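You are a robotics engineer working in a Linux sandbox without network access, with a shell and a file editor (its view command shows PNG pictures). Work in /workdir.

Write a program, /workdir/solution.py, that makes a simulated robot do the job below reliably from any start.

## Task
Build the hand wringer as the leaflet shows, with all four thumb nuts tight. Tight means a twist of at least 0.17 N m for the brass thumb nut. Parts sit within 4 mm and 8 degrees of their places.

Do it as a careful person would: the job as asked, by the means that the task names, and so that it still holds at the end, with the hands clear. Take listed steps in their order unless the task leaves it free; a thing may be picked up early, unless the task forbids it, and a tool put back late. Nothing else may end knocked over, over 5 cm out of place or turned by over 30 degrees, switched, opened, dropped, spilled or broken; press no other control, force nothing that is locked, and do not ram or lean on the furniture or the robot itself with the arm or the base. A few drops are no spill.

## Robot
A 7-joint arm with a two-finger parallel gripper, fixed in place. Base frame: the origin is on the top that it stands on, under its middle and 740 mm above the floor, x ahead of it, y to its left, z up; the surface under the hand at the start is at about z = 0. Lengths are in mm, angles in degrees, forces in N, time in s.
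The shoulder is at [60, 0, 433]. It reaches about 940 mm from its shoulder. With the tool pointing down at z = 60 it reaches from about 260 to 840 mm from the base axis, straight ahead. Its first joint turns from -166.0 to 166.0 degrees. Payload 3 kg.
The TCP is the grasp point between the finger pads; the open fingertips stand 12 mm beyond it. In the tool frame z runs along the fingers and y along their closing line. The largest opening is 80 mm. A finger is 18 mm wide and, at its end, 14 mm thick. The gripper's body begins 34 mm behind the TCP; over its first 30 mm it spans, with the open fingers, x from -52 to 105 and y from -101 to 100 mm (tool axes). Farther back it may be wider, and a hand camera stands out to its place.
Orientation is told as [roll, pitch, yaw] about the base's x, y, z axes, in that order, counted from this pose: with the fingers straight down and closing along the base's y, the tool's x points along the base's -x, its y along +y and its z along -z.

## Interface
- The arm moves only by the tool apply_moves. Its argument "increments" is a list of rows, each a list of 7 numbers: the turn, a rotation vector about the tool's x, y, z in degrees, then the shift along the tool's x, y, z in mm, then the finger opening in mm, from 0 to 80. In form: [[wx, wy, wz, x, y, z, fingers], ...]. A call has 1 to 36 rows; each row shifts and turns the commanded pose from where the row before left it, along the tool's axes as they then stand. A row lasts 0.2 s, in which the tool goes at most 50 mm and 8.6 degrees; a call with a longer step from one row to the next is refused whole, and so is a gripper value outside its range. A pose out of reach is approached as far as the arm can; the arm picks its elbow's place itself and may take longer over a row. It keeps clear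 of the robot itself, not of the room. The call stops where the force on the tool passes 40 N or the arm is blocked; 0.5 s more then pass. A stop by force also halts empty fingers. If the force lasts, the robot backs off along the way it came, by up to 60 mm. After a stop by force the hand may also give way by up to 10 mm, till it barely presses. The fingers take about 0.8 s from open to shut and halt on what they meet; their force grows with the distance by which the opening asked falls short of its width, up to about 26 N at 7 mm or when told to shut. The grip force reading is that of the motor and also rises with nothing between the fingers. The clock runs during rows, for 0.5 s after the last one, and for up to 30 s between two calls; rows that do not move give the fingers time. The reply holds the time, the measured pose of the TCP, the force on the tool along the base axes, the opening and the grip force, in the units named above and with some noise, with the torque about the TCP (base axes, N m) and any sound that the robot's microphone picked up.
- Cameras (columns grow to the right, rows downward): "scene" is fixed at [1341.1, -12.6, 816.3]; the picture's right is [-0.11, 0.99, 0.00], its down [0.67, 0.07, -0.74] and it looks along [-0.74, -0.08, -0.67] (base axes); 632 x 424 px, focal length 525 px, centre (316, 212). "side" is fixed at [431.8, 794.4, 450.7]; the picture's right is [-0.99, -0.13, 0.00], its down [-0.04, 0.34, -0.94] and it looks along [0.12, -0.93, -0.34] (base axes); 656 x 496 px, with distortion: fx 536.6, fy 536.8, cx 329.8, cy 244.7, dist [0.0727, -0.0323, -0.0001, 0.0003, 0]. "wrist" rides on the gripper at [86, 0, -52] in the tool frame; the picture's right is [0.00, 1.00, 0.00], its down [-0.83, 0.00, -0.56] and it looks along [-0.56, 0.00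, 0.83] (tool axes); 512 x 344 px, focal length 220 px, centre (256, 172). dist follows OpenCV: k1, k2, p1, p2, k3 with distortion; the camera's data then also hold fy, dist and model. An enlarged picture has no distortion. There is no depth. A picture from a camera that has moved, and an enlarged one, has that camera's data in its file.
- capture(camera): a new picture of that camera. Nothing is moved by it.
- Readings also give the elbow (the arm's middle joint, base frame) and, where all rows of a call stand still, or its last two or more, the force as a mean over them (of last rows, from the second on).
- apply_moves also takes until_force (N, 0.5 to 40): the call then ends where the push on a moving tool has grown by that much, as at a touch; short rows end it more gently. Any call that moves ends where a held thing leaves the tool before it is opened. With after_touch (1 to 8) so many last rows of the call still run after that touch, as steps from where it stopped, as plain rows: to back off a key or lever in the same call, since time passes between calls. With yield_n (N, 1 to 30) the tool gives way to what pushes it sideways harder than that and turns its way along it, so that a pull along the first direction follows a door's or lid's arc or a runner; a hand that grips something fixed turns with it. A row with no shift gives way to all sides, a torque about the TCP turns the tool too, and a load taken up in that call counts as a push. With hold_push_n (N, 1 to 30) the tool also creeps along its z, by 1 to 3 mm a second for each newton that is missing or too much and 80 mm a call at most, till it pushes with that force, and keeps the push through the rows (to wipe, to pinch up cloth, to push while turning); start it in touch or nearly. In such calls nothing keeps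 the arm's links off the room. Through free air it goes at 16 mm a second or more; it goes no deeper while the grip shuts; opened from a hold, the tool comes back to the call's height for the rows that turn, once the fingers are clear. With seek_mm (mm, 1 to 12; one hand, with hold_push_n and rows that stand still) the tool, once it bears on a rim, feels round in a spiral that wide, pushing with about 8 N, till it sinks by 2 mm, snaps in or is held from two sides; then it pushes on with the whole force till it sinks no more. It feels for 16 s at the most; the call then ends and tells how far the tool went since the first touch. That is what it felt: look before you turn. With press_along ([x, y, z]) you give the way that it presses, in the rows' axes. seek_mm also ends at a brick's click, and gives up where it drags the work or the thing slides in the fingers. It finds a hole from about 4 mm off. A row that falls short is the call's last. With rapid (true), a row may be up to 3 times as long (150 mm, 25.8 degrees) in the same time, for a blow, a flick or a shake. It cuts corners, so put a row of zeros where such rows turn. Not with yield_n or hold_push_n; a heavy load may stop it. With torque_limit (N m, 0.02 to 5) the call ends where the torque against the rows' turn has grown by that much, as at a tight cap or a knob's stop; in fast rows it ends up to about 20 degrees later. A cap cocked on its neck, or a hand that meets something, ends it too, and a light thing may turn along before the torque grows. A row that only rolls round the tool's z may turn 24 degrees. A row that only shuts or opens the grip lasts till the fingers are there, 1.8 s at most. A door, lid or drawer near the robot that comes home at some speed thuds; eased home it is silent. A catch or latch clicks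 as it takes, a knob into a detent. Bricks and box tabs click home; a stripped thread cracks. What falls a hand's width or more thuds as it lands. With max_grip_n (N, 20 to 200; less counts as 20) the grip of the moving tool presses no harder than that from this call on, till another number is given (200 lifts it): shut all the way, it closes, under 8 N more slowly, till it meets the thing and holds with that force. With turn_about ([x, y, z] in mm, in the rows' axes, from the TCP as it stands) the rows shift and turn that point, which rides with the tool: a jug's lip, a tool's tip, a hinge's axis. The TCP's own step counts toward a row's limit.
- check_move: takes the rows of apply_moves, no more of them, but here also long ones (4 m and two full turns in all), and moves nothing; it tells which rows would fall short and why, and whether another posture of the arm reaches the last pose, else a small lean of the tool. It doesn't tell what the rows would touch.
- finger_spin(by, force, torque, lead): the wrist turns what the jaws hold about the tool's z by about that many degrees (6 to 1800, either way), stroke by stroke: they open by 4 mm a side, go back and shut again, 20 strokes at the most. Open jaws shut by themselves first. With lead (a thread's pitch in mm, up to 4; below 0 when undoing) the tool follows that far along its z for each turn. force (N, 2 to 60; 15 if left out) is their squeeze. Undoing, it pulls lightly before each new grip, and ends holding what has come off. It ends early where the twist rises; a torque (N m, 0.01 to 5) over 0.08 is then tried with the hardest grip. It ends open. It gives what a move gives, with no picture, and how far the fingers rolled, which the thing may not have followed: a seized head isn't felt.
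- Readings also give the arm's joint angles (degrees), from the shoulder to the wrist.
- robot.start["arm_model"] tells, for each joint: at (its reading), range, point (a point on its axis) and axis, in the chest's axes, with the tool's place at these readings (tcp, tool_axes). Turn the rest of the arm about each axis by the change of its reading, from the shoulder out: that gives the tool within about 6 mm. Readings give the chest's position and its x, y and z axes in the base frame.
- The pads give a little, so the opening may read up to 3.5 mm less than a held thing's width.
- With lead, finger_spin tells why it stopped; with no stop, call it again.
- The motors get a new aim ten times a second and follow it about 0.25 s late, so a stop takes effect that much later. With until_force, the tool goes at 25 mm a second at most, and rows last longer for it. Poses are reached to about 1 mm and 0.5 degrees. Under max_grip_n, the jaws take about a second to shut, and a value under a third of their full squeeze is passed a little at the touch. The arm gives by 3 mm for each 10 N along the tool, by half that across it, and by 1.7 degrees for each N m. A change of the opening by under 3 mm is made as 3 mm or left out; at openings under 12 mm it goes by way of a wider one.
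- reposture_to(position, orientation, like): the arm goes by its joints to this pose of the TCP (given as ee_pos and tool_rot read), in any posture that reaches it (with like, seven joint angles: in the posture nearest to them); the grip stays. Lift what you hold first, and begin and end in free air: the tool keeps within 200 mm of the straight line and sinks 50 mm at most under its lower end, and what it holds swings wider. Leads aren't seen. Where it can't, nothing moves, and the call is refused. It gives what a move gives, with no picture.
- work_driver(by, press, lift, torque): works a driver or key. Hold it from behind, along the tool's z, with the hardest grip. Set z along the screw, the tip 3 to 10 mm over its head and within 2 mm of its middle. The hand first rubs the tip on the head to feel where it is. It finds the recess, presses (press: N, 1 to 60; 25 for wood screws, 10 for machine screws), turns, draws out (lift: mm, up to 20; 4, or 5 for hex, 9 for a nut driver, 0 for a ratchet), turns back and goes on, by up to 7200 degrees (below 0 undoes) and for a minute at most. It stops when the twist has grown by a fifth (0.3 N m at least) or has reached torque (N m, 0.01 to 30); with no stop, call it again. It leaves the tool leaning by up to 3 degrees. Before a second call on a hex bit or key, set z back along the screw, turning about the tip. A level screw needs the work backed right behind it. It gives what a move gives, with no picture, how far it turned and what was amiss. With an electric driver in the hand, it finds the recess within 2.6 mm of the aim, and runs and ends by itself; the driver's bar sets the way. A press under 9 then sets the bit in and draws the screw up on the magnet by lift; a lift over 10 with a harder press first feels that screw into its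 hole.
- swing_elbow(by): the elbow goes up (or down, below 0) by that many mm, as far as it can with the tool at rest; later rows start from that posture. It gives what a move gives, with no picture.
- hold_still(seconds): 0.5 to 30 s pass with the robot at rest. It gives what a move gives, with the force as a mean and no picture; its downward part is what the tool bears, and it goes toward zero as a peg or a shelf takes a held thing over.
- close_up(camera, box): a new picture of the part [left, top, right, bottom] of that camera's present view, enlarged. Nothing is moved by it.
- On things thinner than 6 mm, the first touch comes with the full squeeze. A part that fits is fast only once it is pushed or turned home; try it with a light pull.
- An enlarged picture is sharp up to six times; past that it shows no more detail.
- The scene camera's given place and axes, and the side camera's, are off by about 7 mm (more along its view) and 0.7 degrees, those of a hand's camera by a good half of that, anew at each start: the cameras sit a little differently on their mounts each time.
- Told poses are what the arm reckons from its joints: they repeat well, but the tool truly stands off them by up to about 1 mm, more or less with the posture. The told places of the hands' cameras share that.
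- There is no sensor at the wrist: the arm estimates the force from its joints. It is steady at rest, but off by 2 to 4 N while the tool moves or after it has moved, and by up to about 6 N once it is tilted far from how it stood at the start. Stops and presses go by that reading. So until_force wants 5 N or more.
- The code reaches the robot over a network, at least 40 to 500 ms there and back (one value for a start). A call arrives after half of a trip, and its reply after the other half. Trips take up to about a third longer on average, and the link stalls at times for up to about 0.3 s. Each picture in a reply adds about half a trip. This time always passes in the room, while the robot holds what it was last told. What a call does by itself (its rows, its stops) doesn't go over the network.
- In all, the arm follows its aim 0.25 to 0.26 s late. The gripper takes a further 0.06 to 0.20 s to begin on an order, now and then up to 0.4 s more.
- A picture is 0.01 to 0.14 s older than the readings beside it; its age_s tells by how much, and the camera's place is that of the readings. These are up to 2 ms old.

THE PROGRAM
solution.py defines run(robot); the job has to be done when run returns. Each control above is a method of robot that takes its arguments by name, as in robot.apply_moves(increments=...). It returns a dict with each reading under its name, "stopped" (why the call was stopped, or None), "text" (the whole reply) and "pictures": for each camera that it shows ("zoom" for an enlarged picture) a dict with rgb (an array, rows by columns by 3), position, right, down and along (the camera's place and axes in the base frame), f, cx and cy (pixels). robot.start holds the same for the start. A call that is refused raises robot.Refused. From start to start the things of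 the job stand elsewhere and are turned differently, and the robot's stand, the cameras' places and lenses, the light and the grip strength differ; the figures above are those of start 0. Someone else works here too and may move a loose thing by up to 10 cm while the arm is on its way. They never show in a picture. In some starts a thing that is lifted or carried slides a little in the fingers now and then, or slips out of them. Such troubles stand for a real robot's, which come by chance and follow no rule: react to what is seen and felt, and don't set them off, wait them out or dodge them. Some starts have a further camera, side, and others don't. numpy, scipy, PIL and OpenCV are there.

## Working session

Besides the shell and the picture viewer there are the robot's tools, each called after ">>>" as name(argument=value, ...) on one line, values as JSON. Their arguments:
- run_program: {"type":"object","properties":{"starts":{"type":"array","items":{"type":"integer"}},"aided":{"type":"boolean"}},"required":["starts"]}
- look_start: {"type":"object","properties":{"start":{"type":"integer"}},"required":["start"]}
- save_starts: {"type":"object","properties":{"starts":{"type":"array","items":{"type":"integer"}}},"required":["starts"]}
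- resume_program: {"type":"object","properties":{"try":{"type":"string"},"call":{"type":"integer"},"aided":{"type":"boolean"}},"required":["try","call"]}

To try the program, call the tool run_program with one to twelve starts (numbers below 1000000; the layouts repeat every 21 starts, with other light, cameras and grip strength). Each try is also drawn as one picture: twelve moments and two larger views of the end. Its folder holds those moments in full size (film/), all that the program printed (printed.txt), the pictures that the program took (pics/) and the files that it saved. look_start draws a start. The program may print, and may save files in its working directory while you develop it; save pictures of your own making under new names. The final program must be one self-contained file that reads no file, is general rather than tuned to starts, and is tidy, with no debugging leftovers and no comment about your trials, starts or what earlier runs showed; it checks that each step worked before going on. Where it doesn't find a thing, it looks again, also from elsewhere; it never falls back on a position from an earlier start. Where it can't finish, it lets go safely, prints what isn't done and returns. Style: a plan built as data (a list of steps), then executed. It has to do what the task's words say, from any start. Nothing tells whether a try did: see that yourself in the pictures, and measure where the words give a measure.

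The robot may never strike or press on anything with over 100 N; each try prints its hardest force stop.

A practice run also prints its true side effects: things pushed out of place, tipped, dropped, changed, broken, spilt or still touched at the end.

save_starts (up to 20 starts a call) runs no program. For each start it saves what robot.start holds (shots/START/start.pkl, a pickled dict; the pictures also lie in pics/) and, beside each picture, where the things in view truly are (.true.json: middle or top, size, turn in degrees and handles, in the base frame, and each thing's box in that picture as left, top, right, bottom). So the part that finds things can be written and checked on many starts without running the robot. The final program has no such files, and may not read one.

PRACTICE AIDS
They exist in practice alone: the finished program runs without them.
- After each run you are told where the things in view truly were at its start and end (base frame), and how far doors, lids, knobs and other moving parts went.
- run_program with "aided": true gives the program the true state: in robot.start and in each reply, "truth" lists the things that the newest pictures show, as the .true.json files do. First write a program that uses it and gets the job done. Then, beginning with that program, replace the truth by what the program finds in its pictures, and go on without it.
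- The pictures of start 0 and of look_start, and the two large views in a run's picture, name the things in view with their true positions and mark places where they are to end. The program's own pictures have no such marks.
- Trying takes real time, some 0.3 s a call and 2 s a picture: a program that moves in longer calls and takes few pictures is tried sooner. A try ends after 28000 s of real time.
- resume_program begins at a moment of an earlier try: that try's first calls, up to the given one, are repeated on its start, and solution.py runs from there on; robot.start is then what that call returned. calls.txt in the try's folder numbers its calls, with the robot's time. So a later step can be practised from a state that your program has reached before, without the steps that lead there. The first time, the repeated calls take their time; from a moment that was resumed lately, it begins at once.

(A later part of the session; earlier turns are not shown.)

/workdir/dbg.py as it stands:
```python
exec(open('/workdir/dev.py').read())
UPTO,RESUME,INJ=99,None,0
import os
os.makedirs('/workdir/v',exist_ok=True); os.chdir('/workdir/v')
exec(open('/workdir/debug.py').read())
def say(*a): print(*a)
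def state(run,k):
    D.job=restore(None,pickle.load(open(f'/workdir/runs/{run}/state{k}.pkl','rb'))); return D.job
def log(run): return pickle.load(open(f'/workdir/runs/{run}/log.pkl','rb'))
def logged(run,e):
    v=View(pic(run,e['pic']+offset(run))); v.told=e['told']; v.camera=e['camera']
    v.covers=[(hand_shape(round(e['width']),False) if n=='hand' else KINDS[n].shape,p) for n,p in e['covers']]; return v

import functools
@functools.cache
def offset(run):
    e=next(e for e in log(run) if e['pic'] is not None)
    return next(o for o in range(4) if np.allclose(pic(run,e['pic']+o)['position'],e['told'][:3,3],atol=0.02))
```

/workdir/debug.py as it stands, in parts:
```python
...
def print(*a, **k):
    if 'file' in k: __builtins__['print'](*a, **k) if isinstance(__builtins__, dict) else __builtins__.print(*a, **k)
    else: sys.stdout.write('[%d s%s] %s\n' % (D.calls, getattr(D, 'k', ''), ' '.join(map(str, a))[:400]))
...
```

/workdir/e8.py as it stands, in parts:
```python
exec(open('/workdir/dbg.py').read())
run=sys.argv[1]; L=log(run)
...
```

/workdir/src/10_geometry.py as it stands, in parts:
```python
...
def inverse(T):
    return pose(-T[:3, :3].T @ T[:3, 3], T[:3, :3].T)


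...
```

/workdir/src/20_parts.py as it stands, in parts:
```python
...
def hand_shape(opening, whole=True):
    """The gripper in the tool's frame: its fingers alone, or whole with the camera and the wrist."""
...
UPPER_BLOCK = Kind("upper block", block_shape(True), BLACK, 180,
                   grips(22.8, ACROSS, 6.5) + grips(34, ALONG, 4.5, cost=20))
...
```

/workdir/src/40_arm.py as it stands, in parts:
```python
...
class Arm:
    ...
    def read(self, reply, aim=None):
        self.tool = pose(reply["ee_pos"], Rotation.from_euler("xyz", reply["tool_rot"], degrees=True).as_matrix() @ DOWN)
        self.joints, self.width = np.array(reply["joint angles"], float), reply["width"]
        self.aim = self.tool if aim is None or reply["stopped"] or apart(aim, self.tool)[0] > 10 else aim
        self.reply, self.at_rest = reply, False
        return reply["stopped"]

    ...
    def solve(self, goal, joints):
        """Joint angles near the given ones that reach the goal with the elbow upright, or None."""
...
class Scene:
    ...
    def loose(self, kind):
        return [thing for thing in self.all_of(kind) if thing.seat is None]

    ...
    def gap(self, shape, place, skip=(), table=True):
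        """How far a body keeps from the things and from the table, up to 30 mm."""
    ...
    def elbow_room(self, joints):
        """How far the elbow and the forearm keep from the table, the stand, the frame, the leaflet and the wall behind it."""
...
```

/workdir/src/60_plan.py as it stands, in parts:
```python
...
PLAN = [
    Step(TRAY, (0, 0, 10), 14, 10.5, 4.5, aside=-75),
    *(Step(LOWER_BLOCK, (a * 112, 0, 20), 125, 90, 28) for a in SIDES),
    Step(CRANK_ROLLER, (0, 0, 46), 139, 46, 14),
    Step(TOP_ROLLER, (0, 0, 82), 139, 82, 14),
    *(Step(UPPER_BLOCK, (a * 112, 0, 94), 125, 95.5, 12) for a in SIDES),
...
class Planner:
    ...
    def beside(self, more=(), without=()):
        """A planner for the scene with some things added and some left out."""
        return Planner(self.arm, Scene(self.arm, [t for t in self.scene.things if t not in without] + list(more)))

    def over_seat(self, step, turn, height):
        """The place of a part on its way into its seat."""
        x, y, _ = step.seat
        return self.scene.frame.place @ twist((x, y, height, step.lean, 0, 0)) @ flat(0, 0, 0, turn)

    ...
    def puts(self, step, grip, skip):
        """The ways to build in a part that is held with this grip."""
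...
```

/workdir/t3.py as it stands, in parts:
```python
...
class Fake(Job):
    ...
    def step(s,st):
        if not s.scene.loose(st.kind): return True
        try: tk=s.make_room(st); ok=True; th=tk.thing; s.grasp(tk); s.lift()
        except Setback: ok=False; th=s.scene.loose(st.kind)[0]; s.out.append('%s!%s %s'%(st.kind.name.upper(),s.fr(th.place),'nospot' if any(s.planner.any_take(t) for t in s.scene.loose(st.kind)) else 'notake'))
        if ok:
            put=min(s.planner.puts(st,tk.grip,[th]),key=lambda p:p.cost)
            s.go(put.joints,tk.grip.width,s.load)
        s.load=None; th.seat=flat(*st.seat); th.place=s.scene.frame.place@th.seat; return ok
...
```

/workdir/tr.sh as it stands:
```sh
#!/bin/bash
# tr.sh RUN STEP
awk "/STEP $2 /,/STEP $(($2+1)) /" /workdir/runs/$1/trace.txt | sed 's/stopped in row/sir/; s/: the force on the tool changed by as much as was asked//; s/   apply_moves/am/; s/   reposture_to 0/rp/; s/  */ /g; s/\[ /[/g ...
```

```bash
cd /workdir; ./tr.sh 048_start3 6 | head -30; echo; ./tr.sh 048_start12 6 | grep -v ' am ' | sed -n 14,32p
```

```text
[274] STEP 6 upper block at (112, 0) real 728
[275] am 1 t534 [627.1 146.8 165.2] [0.1 34.9 -13.5] F [-0.4 1.1 1.2] w 35.0 g 0.0 q [11 46 -1 88 14 79 17] 
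[276] am 4 t536 [626.6 146.9 214.7] [0.1 34.9 -13.5] F [0.1 0.2 1.6] w 35.0 g 0.1 q [11 41 -1 88 14 83 18] 
[277] rp t539 [302.1 279.2 215. ] [-0.2 15.1 100.8] F [0.5 0.3 0.2] w 35.0 g 0.1 q [46 0 5 155 -20 36 -32] 
[278] am 11 t542 [303. 278.4 83.2] [-0.2 15.1 100.5] F [0.1 -0.9 1.8] w 35.0 g 0.0 q [53 26 -5 148 -34 18 -18] 
[280] fit 91 upper block pic 77 score 0.77 at [306.07 261.74 0.2 ] yaw 10.5 d [0.26 -0.66 0.2 ] [0.05 -0.02 -0.11] 0.2s
[281] am 3 t545 [304.5 271.9 57.6] [-0.2 15.1 100.5] F [-0.4 -1.3 0.7] w 35.0 g 0.1 q [55 32 -7 147 -37 14 -16] 
[282] am 8 10.0 t548 [306.8 262.3 19.5] [-0.2 15.1 100.5] F [-0.7 -1. 1.3] w 35.0 g 0.0 q [57 39 -11 144 -39 8 -13] 
[283] am 1 t549 [306.8 262.4 19.7] [-0.2 15. 100.5] F [-0.7 -0.8 1.4] w 21.8 g 29.2 q [57 39 -11 144 -39 8 -13] 
[284] am 6 25 t551 [307.1 261.7 48.7] [-0.2 15.1 100.5] F [0.8 -1.7 -0.7] w 21.8 g 28.9 q [55 33 -9 147 -39 12 -15] 
[285] rp t553 [301.7 284.3 49.8] [0.1 15. 85.7] F [0.7 -0.8 0.2] w 21.8 g 28.7 q [48 33 0 144 -32 17 -6] 
[286] am 11 7 t556 [301.2 284.7 19.8] [0.1 15. 85.8] F [0.2 -0.6 0. ] w 21.8 g 28.6 q [50 39 -2 141 -34 14 -4] sir 11 
[287] am 1 7 t557 [301.3 284.8 19.8] [0.1 14.9 85.5] F [0.5 -0.5 0.4] w 21.8 g 29.2 q [50 39 -2 141 -34 14 -4] sir 1 
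[288] am 1 t559 [301.3 284.8 19.7] [0.1 14.9 85.5] F [0.5 -0.6 0.4] w 27.8 g 0.0 q [50 39 -2 141 -34 14 -4] 
[289] am 4 15 t560 [302.2 289.9 38.9] [0.1 15. 85.5] F [-0.1 -0.9 -0.3] w 27.8 g 0.1 q [48 36 0 142 -32 17 -5] 
[290] am 3 t562 [303.5 300.7 82.2] [0.1 14.9 85.5] F [-0.7 0.4 0. ] w 27.8 g 0.0 q [45 28 4 144 -29 23 -8] 
[291] am 1 t564 [302.4 301.2 82. ] [0.1 14.9 85.5] F [-0.6 0.5 0.3] w 34.9 g 0.0 q [45 28 4 144 -29 23 -8] 
[292] rp t565 [301.3 283.9 83.5] [0. -0.1 85.5] F [0.2 0.3 0.1] w 34.9 g 0.1 q [49 27 0 155 -2 -2 -35] 
[294] fit 92 upper block pic 78 score 0.82 at [301.09 284.72 0.1 ] yaw -4.6 d [0.05 1.19 0.1 ] [0.15 0.01 -0.14] 0.2s
[295] am 3 t569 [301.5 285. 57.5] [0. 0. 85.5] F [1.5 -0.1 0.6] w 34.9 g 0.1 q [50 33 0 153 -2 -6 -34] 
[296] am 8 10.0 t572 [301.5 284.6 17.6] [0. 0. 85.5] F [0.9 -0.2 0.5] w 34.9 g 0.1 q [50 41 0 149 -2 -10 -34] 
[297] am 1 t573 [301.6 284.7 17.9] [0. 0. 85.5] F [0.9 -0.2 0.6] w 22.0 g 29.4 q [50 41 0 149 -2 -10 -34] 
[298] am 6 25 t575 [301.8 285.1 47.3] [0. 0. 85.5] F [0.8 0.2 0.1] w 22.0 g 29.2 q [50 35 0 152 -2 -7 -34] 
[299] am 12 t578 [301.2 284.5 214.3] [0.1 0. 85.5] F [-1. 0.6 0.5] w 22.0 g 28.7 q [46 -2 4 161 1 21 -36] 
[300] rp t580 [361.2 173.1 215.4] [0. 0. 85.5] F [1.4 1.6 1. ] w 22.0 g 28.7 q [30 -6 0 166 0 20 -56] 
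[301] am 3 t582 [360.7 173.3 183.2] [0. 0. 85.5] F [-0.1 0.5 0.7] w 22.0 g 28.6 q [30 2 0 165 0 13 -56] 
[303] fit 93 upper block pic 79 score 0.78 at [360.47 173.86 165.16] yaw -4.5 d [-0.32 0.04 -0.02] [0.41 0.03 0.01] 0.1s
[303] fit 94 upper block pic 79 score 0.79 at [360.47 173.82 165.2 ] yaw -4.5 d [-0.31 -0. 0.02] [0.44 0.02 -0. ] 0.4s
[303] SETBACK the upper block has slid in the jaws
[304] am 5 15 t586 [360.4 173.7 208. ] [0.1 0. 85.5] F [0.9 0.1 -0.2] w 22.0 g 29.5 q [30 -4 0 166 0 18 -56] 

[297] rp t496 [375.2 -144.5 214.9] [-0.2 0.1 34.2] F [1. -1.8 0.9] w 22.1 g 25.0 q [-23 -6 -2 166 -1 20 -58] 
[300] fit 98 upper block pic 83 score 0.81 at [375.79 -143.61 165.71] yaw 124.1 d [0.71 0.04 0.2 ] [-0.13 -0.14 -0.16] 0.1s
[300] fit 99 upper block pic 83 score 0.81 at [375.77 -143.62 165.73] yaw 124.1 d [0.71 0.06 0.23] [-0.15 -0.17 -0.15] 0.2s
[300] SETBACK the upper block has slid in the jaws
[302] rp t503 [385. 46.2 215.6] [0.1 0.1 18.8] F [-0.4 -2.6 0.7] w 22.1 g 24.7 q [8 -8 0 169 0 20 -11] 
[309] rp t520 [385.2 47.1 83.8] [-0.1 0. -161.3] F [0.3 -3. 1.4] w 35.1 g 0.1 q [9 26 -3 162 -10 -8 -183] 
[311] fit 100 upper block pic 84 score 0.83 at [383.73 45.91 -0.04] yaw 108.8 d [-0.43 1.2 -0.04] [0.11 0.03 0.14] 0.2s
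[316] SETBACK the upper block has slipped out of the jaws
[318] rp t536 [394.3 36.9 275.1] [0.1 19.9 99.5] F [-0.1 -2. 1.7] w 0.0 g 19.5 q [11 -18 1 165 -32 39 -61] 
[321] fit 101 rubber buffer pic 86 score 0.81 at [409.3 85.76 -0.17] yaw 0.0 d [-0.57 -0.05 -0.17] [0.04 -0.02 0. ] 0.1s
[322] rp t540 [391.2 6.9 153.2] [0.1 0.1 98.5] F [-1. -1. 1.3] w 0.0 g 19.1 q [1 8 0 167 -2 6 -96] 
[325] rp t544 [420.3 60.2 153.1] [0.3 -0.1 -171.6] F [0.6 -2.9 0.7] w 0.0 g 19.3 q [11 11 -1 161 0 8 -178] 
[328] rp t550 [389.4 44.2 159. ] [0.1 20. 8.5] F [-0.7 -1.4 1.2] w 0.0 g 18.9 q [10 10 -2 154 0 36 -1] 
[330] examine 102 upper block 3 score 0.92 [382.2 50.7 10.8] up [0.01 -0. 1. ] 17s
[330] truth upper block [382.0, 50.0, 11.0] tilt 0
[332] rp t574 [382.1 51.7 83.7] [0.1 -0.2 -162.1] F [-0.8 -2.6 1.2] w 35.0 g 0.0 q [11 26 -5 162 -16 -8 -176] 
[334] fit 103 upper block pic 90 score 0.84 at [381.66 50.53 -0.16] yaw 108.2 d [0.03 0.56 -0.16] [0.09 -0.03 0.18] 0.2s
[339] SETBACK the upper block has slipped out of the jaws
[341] rp t589 [393.7 37.3 275.2] [-0.2 20. 99.2] F [-0.2 -1.5 1.8] w 0.0 g 19.5 q [12 -18 1 165 -32 39 -61] 
```

```bash
cd /workdir; ./tr.sh 048_start6 8 | sed -n 1,60p
```

```text
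[368] STEP 8 rubber buffer at (112, 0) real 887
[369] am 1 t692 [673.2 -91.1 166.2] [-0.1 35. -8.1] F [0.5 -1.1 -1.4] w 30.7 g 0.0 q [-9 56 0 70 -1 89 0] 
[370] am 4 t694 [672.7 -90.9 214.8] [-0.1 35. -8.1] F [0.6 -1.1 -0.8] w 30.7 g 0.0 q [-9 51 0 71 0 93 0] 
[371] rp t698 [233.4 21.4 215.4] [0.2 51.6 -0.1] F [1.3 -1.2 -0.9] w 30.7 g 0.0 q [0 0 4 162 3 70 1] 
[372] am 14 t701 [233.2 21.5 58. ] [0.2 52.1 0.3] F [0.1 -1.1 -0.6] w 30.7 g 0.0 q [3 35 1 152 4 45 0] 
[374] fit 111 rubber buffer pic 93 score 0.89 at [180.77 21.3 0.03] yaw 0.0 d [-1.58 -0.45 0.03] [0.03 0.08 -0. ] 0.2s
[375] am 3 t705 [210.6 21.2 42.7] [0.2 52.1 0.2] F [1.2 -2. -0.6] w 30.7 g 0.0 q [3 38 1 154 5 40 0] 
[376] am 8 10.0 t707 [180.8 21.1 18.1] [0.2 52.1 0.2] F [0.6 -1. 0.7] w 30.7 g 0.1 q [3 44 2 155 5 33 -1] 
[377] am 1 t709 [180.7 21.1 18.2] [0.2 52. 0.3] F [0.9 -0.6 1.5] w 15.9 g 38.8 q [3 44 2 155 5 33 -1] 
[378] am 7 25 t711 [180.4 21.1 44.9] [0.2 52. 0.2] F [1.1 -0.9 -2.8] w 15.8 g 38.9 q [3 38 2 159 5 36 -1] out of reach, approached as far as the arm can: row 7 (row 7: the arm
[379] am 12 t712 [180.4 21.1 44.8] [0.2 52. 0.2] F [1.1 -0.6 -2.8] w 15.8 g 39.1 q [3 38 2 159 5 36 -1] out of reach, approached as far as the arm can: row 1 (row 1: the arm w
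[380] rp t714 [335.4 77. 215.4] [0.2 51.9 1.1] F [-0.7 -0.8 -2.2] w 15.5 g 38.7 q [10 13 1 142 8 77 4] 
[381] am 14 t718 [335.7 77.3 48.1] [0.2 51.9 1.1] F [0.4 -1.1 0.4] w 15.5 g 38.8 q [10 41 1 133 8 58 2] 
[382] am 11 7 t722 [336.5 77.5 18.9] [0.2 51.9 1.1] F [0.1 -0.8 -0.3] w 15.5 g 38.0 q [10 46 1 130 9 56 2] sir 11 
[383] am 1 7 t723 [336.2 77.4 18.9] [0.3 51.9 1.2] F [-0.9 -1.3 0.1] w 15.5 g 39.2 q [10 46 1 130 9 56 2] sir 1 
[384] am 1 t724 [336.2 77.4 18.8] [0.3 51.9 1.1] F [-1.1 -1.2 -0.4] w 23.5 g 0.1 q [10 46 1 130 9 56 2] 
[385] am 4 15 t726 [351.3 77.4 31.7] [0.3 51.9 1.1] F [-1.8 -1.6 -1.4] w 23.5 g 0.0 q [10 45 1 129 8 58 2] 
[386] am 3 t727 [386.8 77.6 59.6] [0.3 51.9 1.1] F [-0.6 -1.7 -1.4] w 23.5 g 0.1 q [9 42 1 124 7 65 2] 
[387] am 1 t730 [386.4 77.8 59.3] [0.3 51.9 1.2] F [-0.4 -1.8 -1.3] w 31.5 g 0.2 q [9 42 1 124 7 65 2] 
[388] rp t732 [346.4 89.2 215. ] [0.2 15. 46.2] F [0.9 -0.6 -0.8] w 31.5 g 0.0 q [15 -8 5 165 -10 37 -18] 
[389] am 12 t735 [347.3 89.5 80.9] [0.2 15. 46.1] F [0. 0.3 1.2] w 31.5 g 0.1 q [21 24 -5 158 -25 12 -5] 
[391] fit 112 rubber buffer pic 94 score 0.88 at [336.87 76.69 -0.45] yaw 1.0 d [1.52 -0.83 -0.45] [0.06 -0.06 0. ] 0.1s
[392] am 3 t739 [343.8 83.2 55.8] [0.1 15. 46.1] F [0.8 1.3 0.3] w 31.5 g 0.0 q [23 29 -8 157 -27 8 -3] 
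[393] am 8 10.0 t741 [337.4 76.3 17.7] [0.2 15. 46.1] F [1.3 -0.3 0.7] w 31.5 g 0.1 q [26 38 -11 154 -28 1 -2] 
[394] am 1 t743 [337.4 76.3 17.8] [0.1 15. 46.1] F [1.1 -0.4 0.7] w 15.5 g 38.8 q [26 38 -11 154 -28 1 -2] 
[395] am 7 25 t745 [337.5 76. 48. ] [0.1 15. 46.1] F [0.5 -0.2 -1.6] w 0.0 g 30.2 q [24 31 -10 158 -28 5 -3] sir 7: the held thing left the tool 
[395] SETBACK the rubber buffer has slipped out of the jaws
[396] am 6 15 t747 [337.3 75.7 73.3] [0.1 15. 46.1] F [-0.3 -0.6 -2.2] w 0.0 g 30.5 q [22 25 -8 160 -27 9 -4] 
[397] rp t750 [326.5 47.8 261.6] [-0.1 19.6 42.9] F [0.4 0.5 -1.3] w 0.0 g 30.4 q [14 -21 0 167 -12 52 -20] 
[400] rp t756 [383.6 81.9 135.5] [-0.1 0. 166.8] F [0.2 0.6 1.2] w 0.0 g 30.3 q [11 13 1 165 -6 2 -148] 
[403] rp t763 [361.2 93.5 139.1] [-0.1 19.8 46.6] F [-0.5 0.7 -0.1] w 0.0 g 30.2 q [21 12 -2 158 -18 30 -10] 
[406] rp t767 [357.3 75.8 139.2] [0. 20.1 -43.5] F [0.2 0.2 -0.9] w 0.0 g 30.7 q [9 10 3 161 39 26 18] 
[408] examine 113 rubber buffer 3 score 0.86 [349.4 86.6 8.3] up [0. 1. 0.] 3s
[408] truth rubber buffer [349.0, 87.0, 9.0] tilt 90
[409] am 1 t774 [357.1 75.8 139.2] [0. 20. -43.3] F [0.2 0. -1.3] w 31.0 g 0.0 q [9 10 3 161 39 26 18] 
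[410] rp t780 [375.5 111. 73.9] [0.1 -28.8 -137. ] F [-0.3 0.2 0.6] w 31.0 g 0.2 q [20 29 1 144 -19 36 -183] 
[412] fit 114 rubber buffer pic 99 score 0.89 at [354.68 91.55 8.66] yaw -47.0 d [-0.05 -0.67 0.75] [0.17 -0.11 0. ] 0.1s
[413] am 3 t783 [365.6 101.3 51.7] [0.1 -28.9 -137.1] F [0.4 1. 0.9] w 31.0 g 0.1 q [20 33 0 144 -21 32 -182] 
[414] am 8 10.0 t786 [351.8 88.4 16.6] [0.1 -28.9 -137.1] F [0.7 0. 0.5] w 31.0 g 0.0 q [21 39 -2 144 -24 26 -180] 
[415] am 1 t787 [351.9 88.3 16.7] [0.1 -28.8 -137.1] F [0.4 0. 0.7] w 15.2 g 38.8 q [21 39 -2 144 -24 26 -180] 
[416] am 6 25 t790 [351.9 87.7 46.9] [0.1 -28.8 -137.1] F [-0.5 -0.1 -1.3] w 15.2 g 38.8 q [20 33 -1 147 -23 29 -181] 
[417] SETBACK the arm was stopped: it found no way there; nothing moved
[418] am 6 15 t792 [351.7 87.7 71.7] [0.1 -28.8 -137.1] F [-0.3 0.9 -1.6] w 15.2 g 39.3 q [20 28 -1 149 -21 32 -183] 
[419] rp t793 [351.4 88.3 46.7] [0.1 -28.8 -137.1] F [0.1 0.9 -0.4] w 15.2 g 39.4 q [18 33 0 147 -24 29 -180] 
[420] am 11 7 t797 [352.2 88.5 16.8] [0.1 -28.8 -137.1] F [-0.7 0.6 0.4] w 15.2 g 38.8 q [19 39 -1 144 -26 26 -178] sir 11 
[421] am 1 7 t798 [352.1 88.6 16.8] [0.2 -29.1 -137.2] F [-0.1 -0.2 3.4] w 15.2 g 38.8 q [19 39 -1 144 -26 27 -178] sir 1 
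[422] am 1 t799 [352.2 88.6 16.8] [0.2 -29.1 -137.2] F [0.1 -0.2 0.6] w 24.2 g 0.0 q [19 39 -1 144 -26 27 -178] 
[423] am 5 15 t801 [358.9 95.3 34.2] [0.2 -29.1 -137.2] F [-0.9 -1. -1.3] w 24.2 g 0.1 q [18 36 1 144 -25 30 -179] 
[424] am 3 t803 [374.2 110.3 73.6] [0.2 -29.1 -137.2] F [0.6 0. -2.7] w 24.2 g 0.1 q [17 29 4 144 -22 36 -181] 
[425] am 1 t805 [374.3 110.3 73.4] [0.2 -29.1 -137.2] F [0.3 0.1 -2.6] w 31.2 g 0.0 q [17 29 4 144 -22 36 -181] 
[426] rp t806 [374.2 110. 74.5] [0.2 -29.1 -137.3] F [0. 0.1 -1.8] w 31.2 g 0.1 q [20 29 1 144 -19 36 -183] 
[428] fit 115 rubber buffer pic 100 score 0.89 at [355.56 91.1 8.49] yaw -47.1 d [0.93 -0.84 -0.34] [0.17 -0.04 0. ] 0.1s
[429] am 3 t810 [366.7 101.8 51.8] [0.2 -29.1 -137.2] F [-0.2 -0.4 -0.6] w 31.2 g 0.0 q [20 33 0 144 -21 32 -182] 
[430] am 8 10.0 t812 [352.6 88.1 17. ] [0.2 -29.1 -137.2] F [0.2 -0.9 -1. ] w 31.2 g 0.1 q [21 39 -2 144 -24 26 -180] 
[431] am 1 t814 [352.7 88. 17. ] [0.2 -29.1 -137.2] F [0.6 -1. -1. ] w 15.2 g 38.6 q [21 39 -2 144 -24 26 -180] 
[432] am 6 25 t816 [352.3 87.5 47. ] [0.2 -29.1 -137.2] F [-0.2 0. -2.5] w 15.2 g 39.6 q [21 33 -2 147 -22 29 -182] 
[433] SETBACK the arm was stopped: it found no way there; nothing moved
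[434] am 6 15 t818 [352.3 87.5 71.7] [0.2 -29.1 -137.2] F [-1. -0.3 -2.6] w 15.2 g 39.2 q [20 28 -1 149 -21 32 -183] 
[435] rp t819 [352.3 88. 47. ] [0.3 -29.1 -137.2] F [-0.5 -0.3 0.3] w 15.2 g 38.9 q [19 33 0 147 -24 30 -180] 
[436] am 11 7 t822 [353. 88. 16.9] [0.3 -29.1 -137.3] F [-2.1 -0.2 5. ] w 15.2 g 38.7 q [19 39 -1 144 -26 27 -178] 
```

```bash
cd /workdir; export OMP_NUM_THREADS=1 OPENBLAS_NUM_THREADS=1; cat > /tmp/a.py <<'E'
exec(open('/workdir/dbg.py').read())
for run in ('048_start3','048_start12','048_start23'):
    job=state(run,6); step=PLAN[6]; pl=job.planner
    thing=job.scene.loose(UPPER_BLOCK)[0]
    for grip in UPPER_BLOCK.grips:
        if grip.pitch!=0 or grip.width>30: continue
        for put in pl.puts(step,grip,[thing]):
            for dz in (0,0.6,1):
                tool=pl.over_seat(step,put.turn,step.release-dz)@grip.tool
                q=job.arm.solve(tool,put.joints)
                sc=pl.beside(without=[thing]).scene
                print(run,put.turn,dz,None if q is None else (q.round(),round(sc.elbow_room(q),1),round(sc.gap(hand_shape(23),tool),1),round(sc.gap(hand_shape(28),tool),1)), [(t.kind.name,round(hand_shape(23).gap(t.kind.shape,inverse(tool)@t.place,30),1)) for t in sc.things if t.seat is not None and hand_shape(23).gap(t.kind.shape,inverse(tool)@t.place,30)<4])
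E
python3 /tmp/a.py; grep -n "^\[378\]\|^\[379\]" runs/048_start6/trace.txt | cut -c150-500
```

```text
[274 s] 048_start3 180 0 (array([ 30.,  19.,   0., 162.,  -1.,  -1., -54.]), np.float32(120.4), np.float32(2.0), np.float32(2.0)) [('top roller', np.float32(2.0))]
[274 s] 048_start3 180 0.6 (array([ 30.,  19.,   0., 162.,  -1.,  -1., -54.]), np.float32(119.8), np.float32(1.4), np.float32(1.4)) [('top roller', np.float32(1.4))]
[274 s] 048_start3 180 1 (array([ 30.,  19.,   0., 162.,  -1.,  -1., -54.]), np.float32(119.5), np.float32(1.0), np.float32(1.0)) [('top roller', np.float32(1.0))]
[274 s] 048_start3 0 0 (array([ 30.,  19.,   0., 162.,  -1.,  -1., -54.]), np.float32(120.4), np.float32(2.0), np.float32(2.0)) [('top roller', np.float32(2.0))]
[274 s] 048_start3 0 0.6 (array([ 30.,  19.,   0., 162.,  -1.,  -1., -54.]), np.float32(119.8), np.float32(1.4), np.float32(1.4)) [('top roller', np.float32(1.4))]
[274 s] 048_start3 0 1 (array([ 30.,  19.,   0., 162.,  -1.,  -1., -54.]), np.float32(119.5), np.float32(1.0), np.float32(1.0)) [('top roller', np.float32(1.0))]
[263 s] 048_start12 180 0 (array([-25.,  19.,   0., 162.,  -0.,  -1., -59.]), np.float32(121.3), np.float32(2.0), np.float32(2.0)) [('top roller', np.float32(2.0))]
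[263 s] 048_start12 180 0.6 (array([-25.,  19.,   0., 162.,  -0.,  -1., -59.]), np.float32(120.7), np.float32(1.4), np.float32(1.4)) [('top roller', np.float32(1.4))]
[263 s] 048_start12 180 1 (array([-25.,  19.,   0., 162.,  -0.,  -1., -59.]), np.float32(120.4), np.float32(1.0), np.float32(1.0)) [('top roller', np.float32(1.0))]
[263 s] 048_start12 0 0 (array([-25.,  19.,   0., 162.,  -0.,  -1., -59.]), np.float32(121.3), np.float32(2.0), np.float32(2.0)) [('top roller', np.float32(2.0))]
[263 s] 048_start12 0 0.6 (array([-25.,  19.,   0., 162.,  -0.,  -1., -59.]), np.float32(120.7), np.float32(1.4), np.float32(1.4)) [('top roller', np.float32(1.4))]
[263 s] 048_start12 0 1 (array([-25.,  19.,   0., 162.,  -0.,  -1., -59.]), np.float32(120.4), np.float32(1.0), np.float32(1.0)) [('top roller', np.float32(1.0))]
[258 s] 048_start23 0 0 (array([ 27.,  19.,   0., 163.,   0.,  -1., 109.]), np.float32(123.4), np.float32(2.0), np.float32(2.0)) [('top roller', np.float32(2.0))]
[258 s] 048_start23 0 0.6 (array([ 27.,  19.,   0., 163.,   0.,  -1., 109.]), np.float32(122.8), np.float32(1.4), np.float32(1.4)) [('top roller', np.float32(1.4))]
[258 s] 048_start23 0 1 (array([ 27.,  19.,   0., 163.,   0.,  -1., 109.]), np.float32(122.5), np.float32(1.0), np.float32(1.0)) [('top roller', np.float32(1.0))]
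[258 s] 048_start23 180 0 (array([ 27.,  19.,   0., 163.,   0.,  -1., -71.]), np.float32(123.3), np.float32(2.0), np.float32(2.0)) [('top roller', np.float32(2.0))]
[258 s] 048_start23 180 0.6 (array([ 27.,  19.,   0., 163.,   0.,  -1., -71.]), np.float32(122.8), np.float32(1.4), np.float32(1.4)) [('top roller', np.float32(1.4))]
[258 s] 048_start23 180 1 (array([ 27.,  19.,   0., 163.,   0.,  -1., -71.]), np.float32(122.4), np.float32(1.0), np.float32(1.0)) [('top roller', np.float32(1.0))]
[258 s] 048_start23 0 0 (array([ 27.,  19.,   0., 163.,   0.,  -1., -71.]), np.float32(123.3), np.float32(2.0), np.float32(2.0)) [('top roller', np.float32(2.0))]
[258 s] 048_start23 0 0.6 (array([ 27.,  19.,   0., 163.,   0.,  -1., -71.]), np.float32(122.8), np.float32(1.4), np.float32(1.4)) [('top roller', np.float32(1.4))]
[258 s] 048_start23 0 1 (array([ 27.,  19.,   0., 163.,   0.,  -1., -71.]), np.float32(122.4), np.float32(1.0), np.float32(1.0)) [('top roller', np.float32(1.0))]
[258 s] 048_start23 180 0 (array([ 27.,  19.,   0., 163.,   0.,  -1., 109.]), np.float32(123.4), np.float32(2.0), np.float32(2.0)) [('top roller', np.float32(2.0))]
[258 s] 048_start23 180 0.6 (array([ 27.,  19.,   0., 163.,   0.,  -1., 109.]), np.float32(122.8), np.float32(1.4), np.float32(1.4)) [('top roller', np.float32(1.4))]
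[258 s] 048_start23 180 1 (array([ 27.,  19.,   0., 163.,   0.,  -1., 109.]), np.float32(122.5), np.float32(1.0), np.float32(1.0)) [('top roller', np.float32(1.0))]
ch, approached as far as the arm can: row 7 (row 7: the arm would meet the robot's body; short by 3.0 mm and 0.0 degrees)
h, approached as far as the arm can: row 1 (row 1: the arm would meet the robot's body; short by 14.0 mm and 0.0 degrees)
```

```bash
cd /workdir; cat src/10_geometry.py | sed -n 1,254p
```

```text
"""Builds the hand wringer that the leaflet shows.

Every part is a small model of boxes and rods. The models are fitted to the wrist camera's pictures to
find the parts, on the table and in the jaws, and they keep the arm's moves clear of everything.
"""
import collections
import contextlib
import functools
import itertools
from dataclasses import dataclass
from typing import NamedTuple

import cv2
import numpy as np
from scipy.optimize import least_squares
from scipy.spatial import ConvexHull
from scipy.spatial.transform import Rotation

# ---------------------------------------------------------------- poses (4 x 4, mm and degrees)

X, Y, Z = np.eye(3)
DOWN = np.diag([-1.0, 1.0, -1.0])


def unit(vector):
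    return vector / np.linalg.norm(vector)


def spin(vector):
    """The rotation matrix of a rotation vector in degrees."""
    return cv2.Rodrigues(np.radians(np.asarray(vector, float)))[0]


def spin_of(matrix):
    return Rotation.from_matrix(matrix[:3, :3]).as_rotvec(degrees=True)


def pose(at=(0, 0, 0), turn=None):
    T = np.eye(4)
    T[:3, 3] = at
    if turn is not None:
        T[:3, :3] = turn
    return T


def flat(x, y, z=0.0, yaw=0.0):
    return pose((x, y, z), spin(yaw * Z))


def twist(v):
    return pose(v[:3], spin(v[3:6]))


def inverse(T):
    return pose(-T[:3, :3].T @ T[:3, 3], T[:3, :3].T)


def carry(T, points):
    return np.asarray(points, float) @ T[:3, :3].T + T[:3, 3]


def shifted(T, by):
    return pose(T[:3, 3] + by, T[:3, :3])


def turned(T, turn, about):
    """A pose after a turn, a rotation vector, about a point."""
    return pose(about + spin(turn) @ (T[:3, 3] - about), spin(turn) @ T[:3, :3])


def yaw_of(T):
    return np.degrees(np.arctan2(T[1, 0], T[0, 0]))


def levelled(T, z):
    return flat(T[0, 3], T[1, 3], z, yaw_of(T))


def wrap(angle, period=360.0):
    return (angle + period / 2) % period - period / 2


def apart(A, B):
    """The distance and the angle between two poses."""
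    return np.linalg.norm(A[:3, 3] - B[:3, 3]), np.linalg.norm(spin_of(inverse(A) @ B))


def between(A, B, share):
    return pose(A[:3, 3] + share * (B[:3, 3] - A[:3, 3]), A[:3, :3] @ spin(share * spin_of(inverse(A) @ B)))


class Shape:
    """A body made of boxes and rods, with the edges that a camera can see on it."""

    def __init__(self, step=1.5):
        self.step = step
        self.boxes, self.rods, self.outlined = [], [], []
        self.points, self.tangents = np.zeros((0, 3)), np.zeros((0, 3))

    def _add(self, points, tangents):
        self.points = np.vstack([self.points, points])
        self.tangents = np.vstack([self.tangents, np.broadcast_to(tangents, points.shape)])

    def _along(self, a, b):
        length = np.linalg.norm(b - a)
        count = int(np.clip(length / self.step, 1, 10 + length / (4 * self.step)))
        return a + np.outer((np.arange(count) + 0.75) / (count + 0.5), b - a), (b - a) / length

    def line(self, a, b):
        self._add(*self._along(np.array(a, float), np.array(b, float)))

    def rectangle(self, x0, x1, y0, y1, z):
        corners = [(x0, y0, z), (x1, y0, z), (x1, y1, z), (x0, y1, z)]
        for k in range(4):
            self.line(corners[k - 1], corners[k])

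    def circle(self, centre, radius, axis=2):
        angle = np.linspace(0, 2 * np.pi, max(16, int(2 * np.pi * radius / self.step)), endpoint=False)
        u, v = np.eye(3)[(axis + 1) % 3], np.eye(3)[(axis + 2) % 3]
        cos, sin = np.cos(angle)[:, None], np.sin(angle)[:, None]
        self._add(np.array(centre) + radius * (cos * u + sin * v), cos * v - sin * u)

    def box(self, xs, ys, zs, top=False, uprights=False):
        self.boxes.append(np.sort([xs, ys, zs], axis=1).T.astype(float))
        if top:
            self.rectangle(*xs, *ys, zs[1])
        if uprights:
            for x in xs:
                for y in ys:
                    self.line((x, y, zs[0]), (x, y, zs[1]))

    def bar(self, xs, ys, zs, inset, drop):
        """A box whose upper and lower edges are chamfered."""
        (x0, x1), (y0, y1) = sorted(xs), sorted(ys)
        self.box(xs, ys, (zs[0] + drop, zs[1] - drop), top=True, uprights=True)
        self.box((x0 + inset, x1 - inset), (y0 + inset, y1 - inset), zs, top=True)
        self.rectangle(x0, x1, y0, y1, zs[0] + drop)
        self.rectangle(x0 + inset, x1 - inset, y0 + inset, y1 - inset, zs[0])

    def rod(self, start, axis, length, radius, outline=True):
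        """A cylinder that runs from start along one of the body's axes."""
        rod = (np.array(start, float) + min(length, 0) * np.eye(3)[axis], axis, abs(length), radius)
        self.rods.append(rod)
        if outline:
            self.outlined.append(rod)

    def skin(self):
        """Points spread over the body's surfaces."""
        def spread(low, high):
            return np.linspace(low, high, int(np.clip((high - low) / 3.5 + 2, 2, 36)))

        points = []
        for low, high in self.boxes:
            grid = np.stack(np.meshgrid(*map(spread, low, high)), -1).reshape(-1, 3)
            points.append(grid[((grid == low) | (grid == high)).any(1)])
        for start, axis, length, radius in self.rods:
            u, v, w = np.roll(np.eye(3), -axis - 1, 0)
            angle = spread(0, 2 * np.pi * radius)[:, None] / radius
            ring = radius * (np.cos(angle) * u + np.sin(angle) * v)
            points += [start + ring + h * w for h in spread(0, length)]
            points += [start + ring / 2 + h * w for h in (0, length)]
        return np.vstack(points)

    def hull(self):
        """The points at which the body stands out farthest."""
        return self.skin[ConvexHull(self.skin).vertices]

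    def core(self):
        """Points inside the body."""
        points = np.random.default_rng(0).uniform(self.corners[0], self.corners[-1], (6000, 3))
        return points[self.distance(points) < -1][:400]

    def corners(self):
        """The corners of the box round the whole body."""
        return np.array(list(itertools.product(*zip(self.skin.min(0), self.skin.max(0)))))

    @property
    def middle(self):
        """The point of the body's z axis at half its height."""
        return self.corners.mean(0) * Z

    def edges(self, eye):
        """Edge points and their directions, with the outlines of the rods as seen from eye."""
        points, tangents = [self.points], [self.tangents]
        for start, axis, length, radius in self.outlined:
            e = np.eye(3)[axis]
            u = (eye - start) * (1 - e)
            distance = max(np.linalg.norm(u), 1e-6)
            cos = min(radius / distance, 1.0)
            for side in (-1, 1):
                a = start + radius / distance * (cos * u + side * np.sqrt(1 - cos * cos) * np.cross(e, u))
                line, tangent = self._along(a, a + length * e)
                points.append(line)
                tangents.append(np.broadcast_to(tangent, line.shape))
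        return np.vstack(points), np.vstack(tangents)

    def hides(self, points, eye, slack=0.25):
        """Which of the points this body covers, seen from eye; both in the body's frame."""
        way = eye - points
        way = np.where(np.abs(way) < 1e-9, 1e-9, way)
        hidden = np.zeros(len(points), bool)
        for low, high in self.boxes:
            a, b = (low + slack - points) / way, (high - slack - points) / way
            hidden |= np.maximum(np.minimum(a, b).max(1), 0) < np.minimum(np.maximum(a, b).min(1), 1)
        for start, axis, length, radius in self.rods:
            across = np.arange(3) != axis
            p, w = (points - start)[:, across], way[:, across]
            ww, pw = (w * w).sum(1), (p * w).sum(1)
            square = pw * pw - ww * ((p * p).sum(1) - (radius - slack) ** 2)
            root = np.sqrt(np.maximum(square, 0))
            a = (start[axis] + slack - points[:, axis]) / way[:, axis]
            b = a + (length - 2 * slack) / way[:, axis]
            enter = np.maximum(np.maximum(np.minimum(a, b), (-pw - root) / ww), 0)
            hidden |= (square > 0) & (enter < np.minimum(np.minimum(np.maximum(a, b), (root - pw) / ww), 1))
        return hidden

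    def solids(self):
        """Boxes and rods alike: the order of their axes, their middles, their half sizes and their radii."""
        solids = [((0, 1, 2), (low + high) / 2, (high - low) / 2, 0) for low, high in self.boxes]
        for start, axis, length, radius in self.rods:
            order = np.roll((0, 1, 2), -axis - 1)
            solids.append((order, start[order] + length / 2 * Z, length / 2 * Z, radius))
        order, *sizes = map(np.array, zip(*solids))
        return order.T, *(size.T[..., None].astype(np.float32) for size in sizes)

    def distance(self, points):
        """The signed distance of each point from the body."""
        def join(a, b):
            return np.sqrt(np.maximum(a, 0) ** 2 + np.maximum(b, 0) ** 2) + np.minimum(np.maximum(a, b), 0)

        order, middles, halves, radii = self.solids
        u, v, w = np.abs(points.T.astype(np.float32)[order] - middles) - halves
        return join(join(u, v) - radii, w).min(0)

    def patches(self):
        """The skin in patches that reach 14 mm from their middles: the middles, and the patch of each point."""
        cells, patch = np.unique(np.round(self.skin / 16), axis=0, return_inverse=True)
        return 16 * cells, patch.ravel()

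    def gap(self, other, place, most):
        """How far another body at this place in the body's frame keeps from it, up to most."""
        corners = carry(place, other.corners)
        if (corners.max(0) < self.corners[0] - most).any() or (corners.min(0) > self.corners[-1] + most).any():
            return most
        middles, patch = other.patches
        rough = self.distance(carry(place, middles))
        near = rough - 14 < min(most, rough.min() + 14)
        return self.distance(carry(place, other.skin[near[patch]])).min(initial=most)
```

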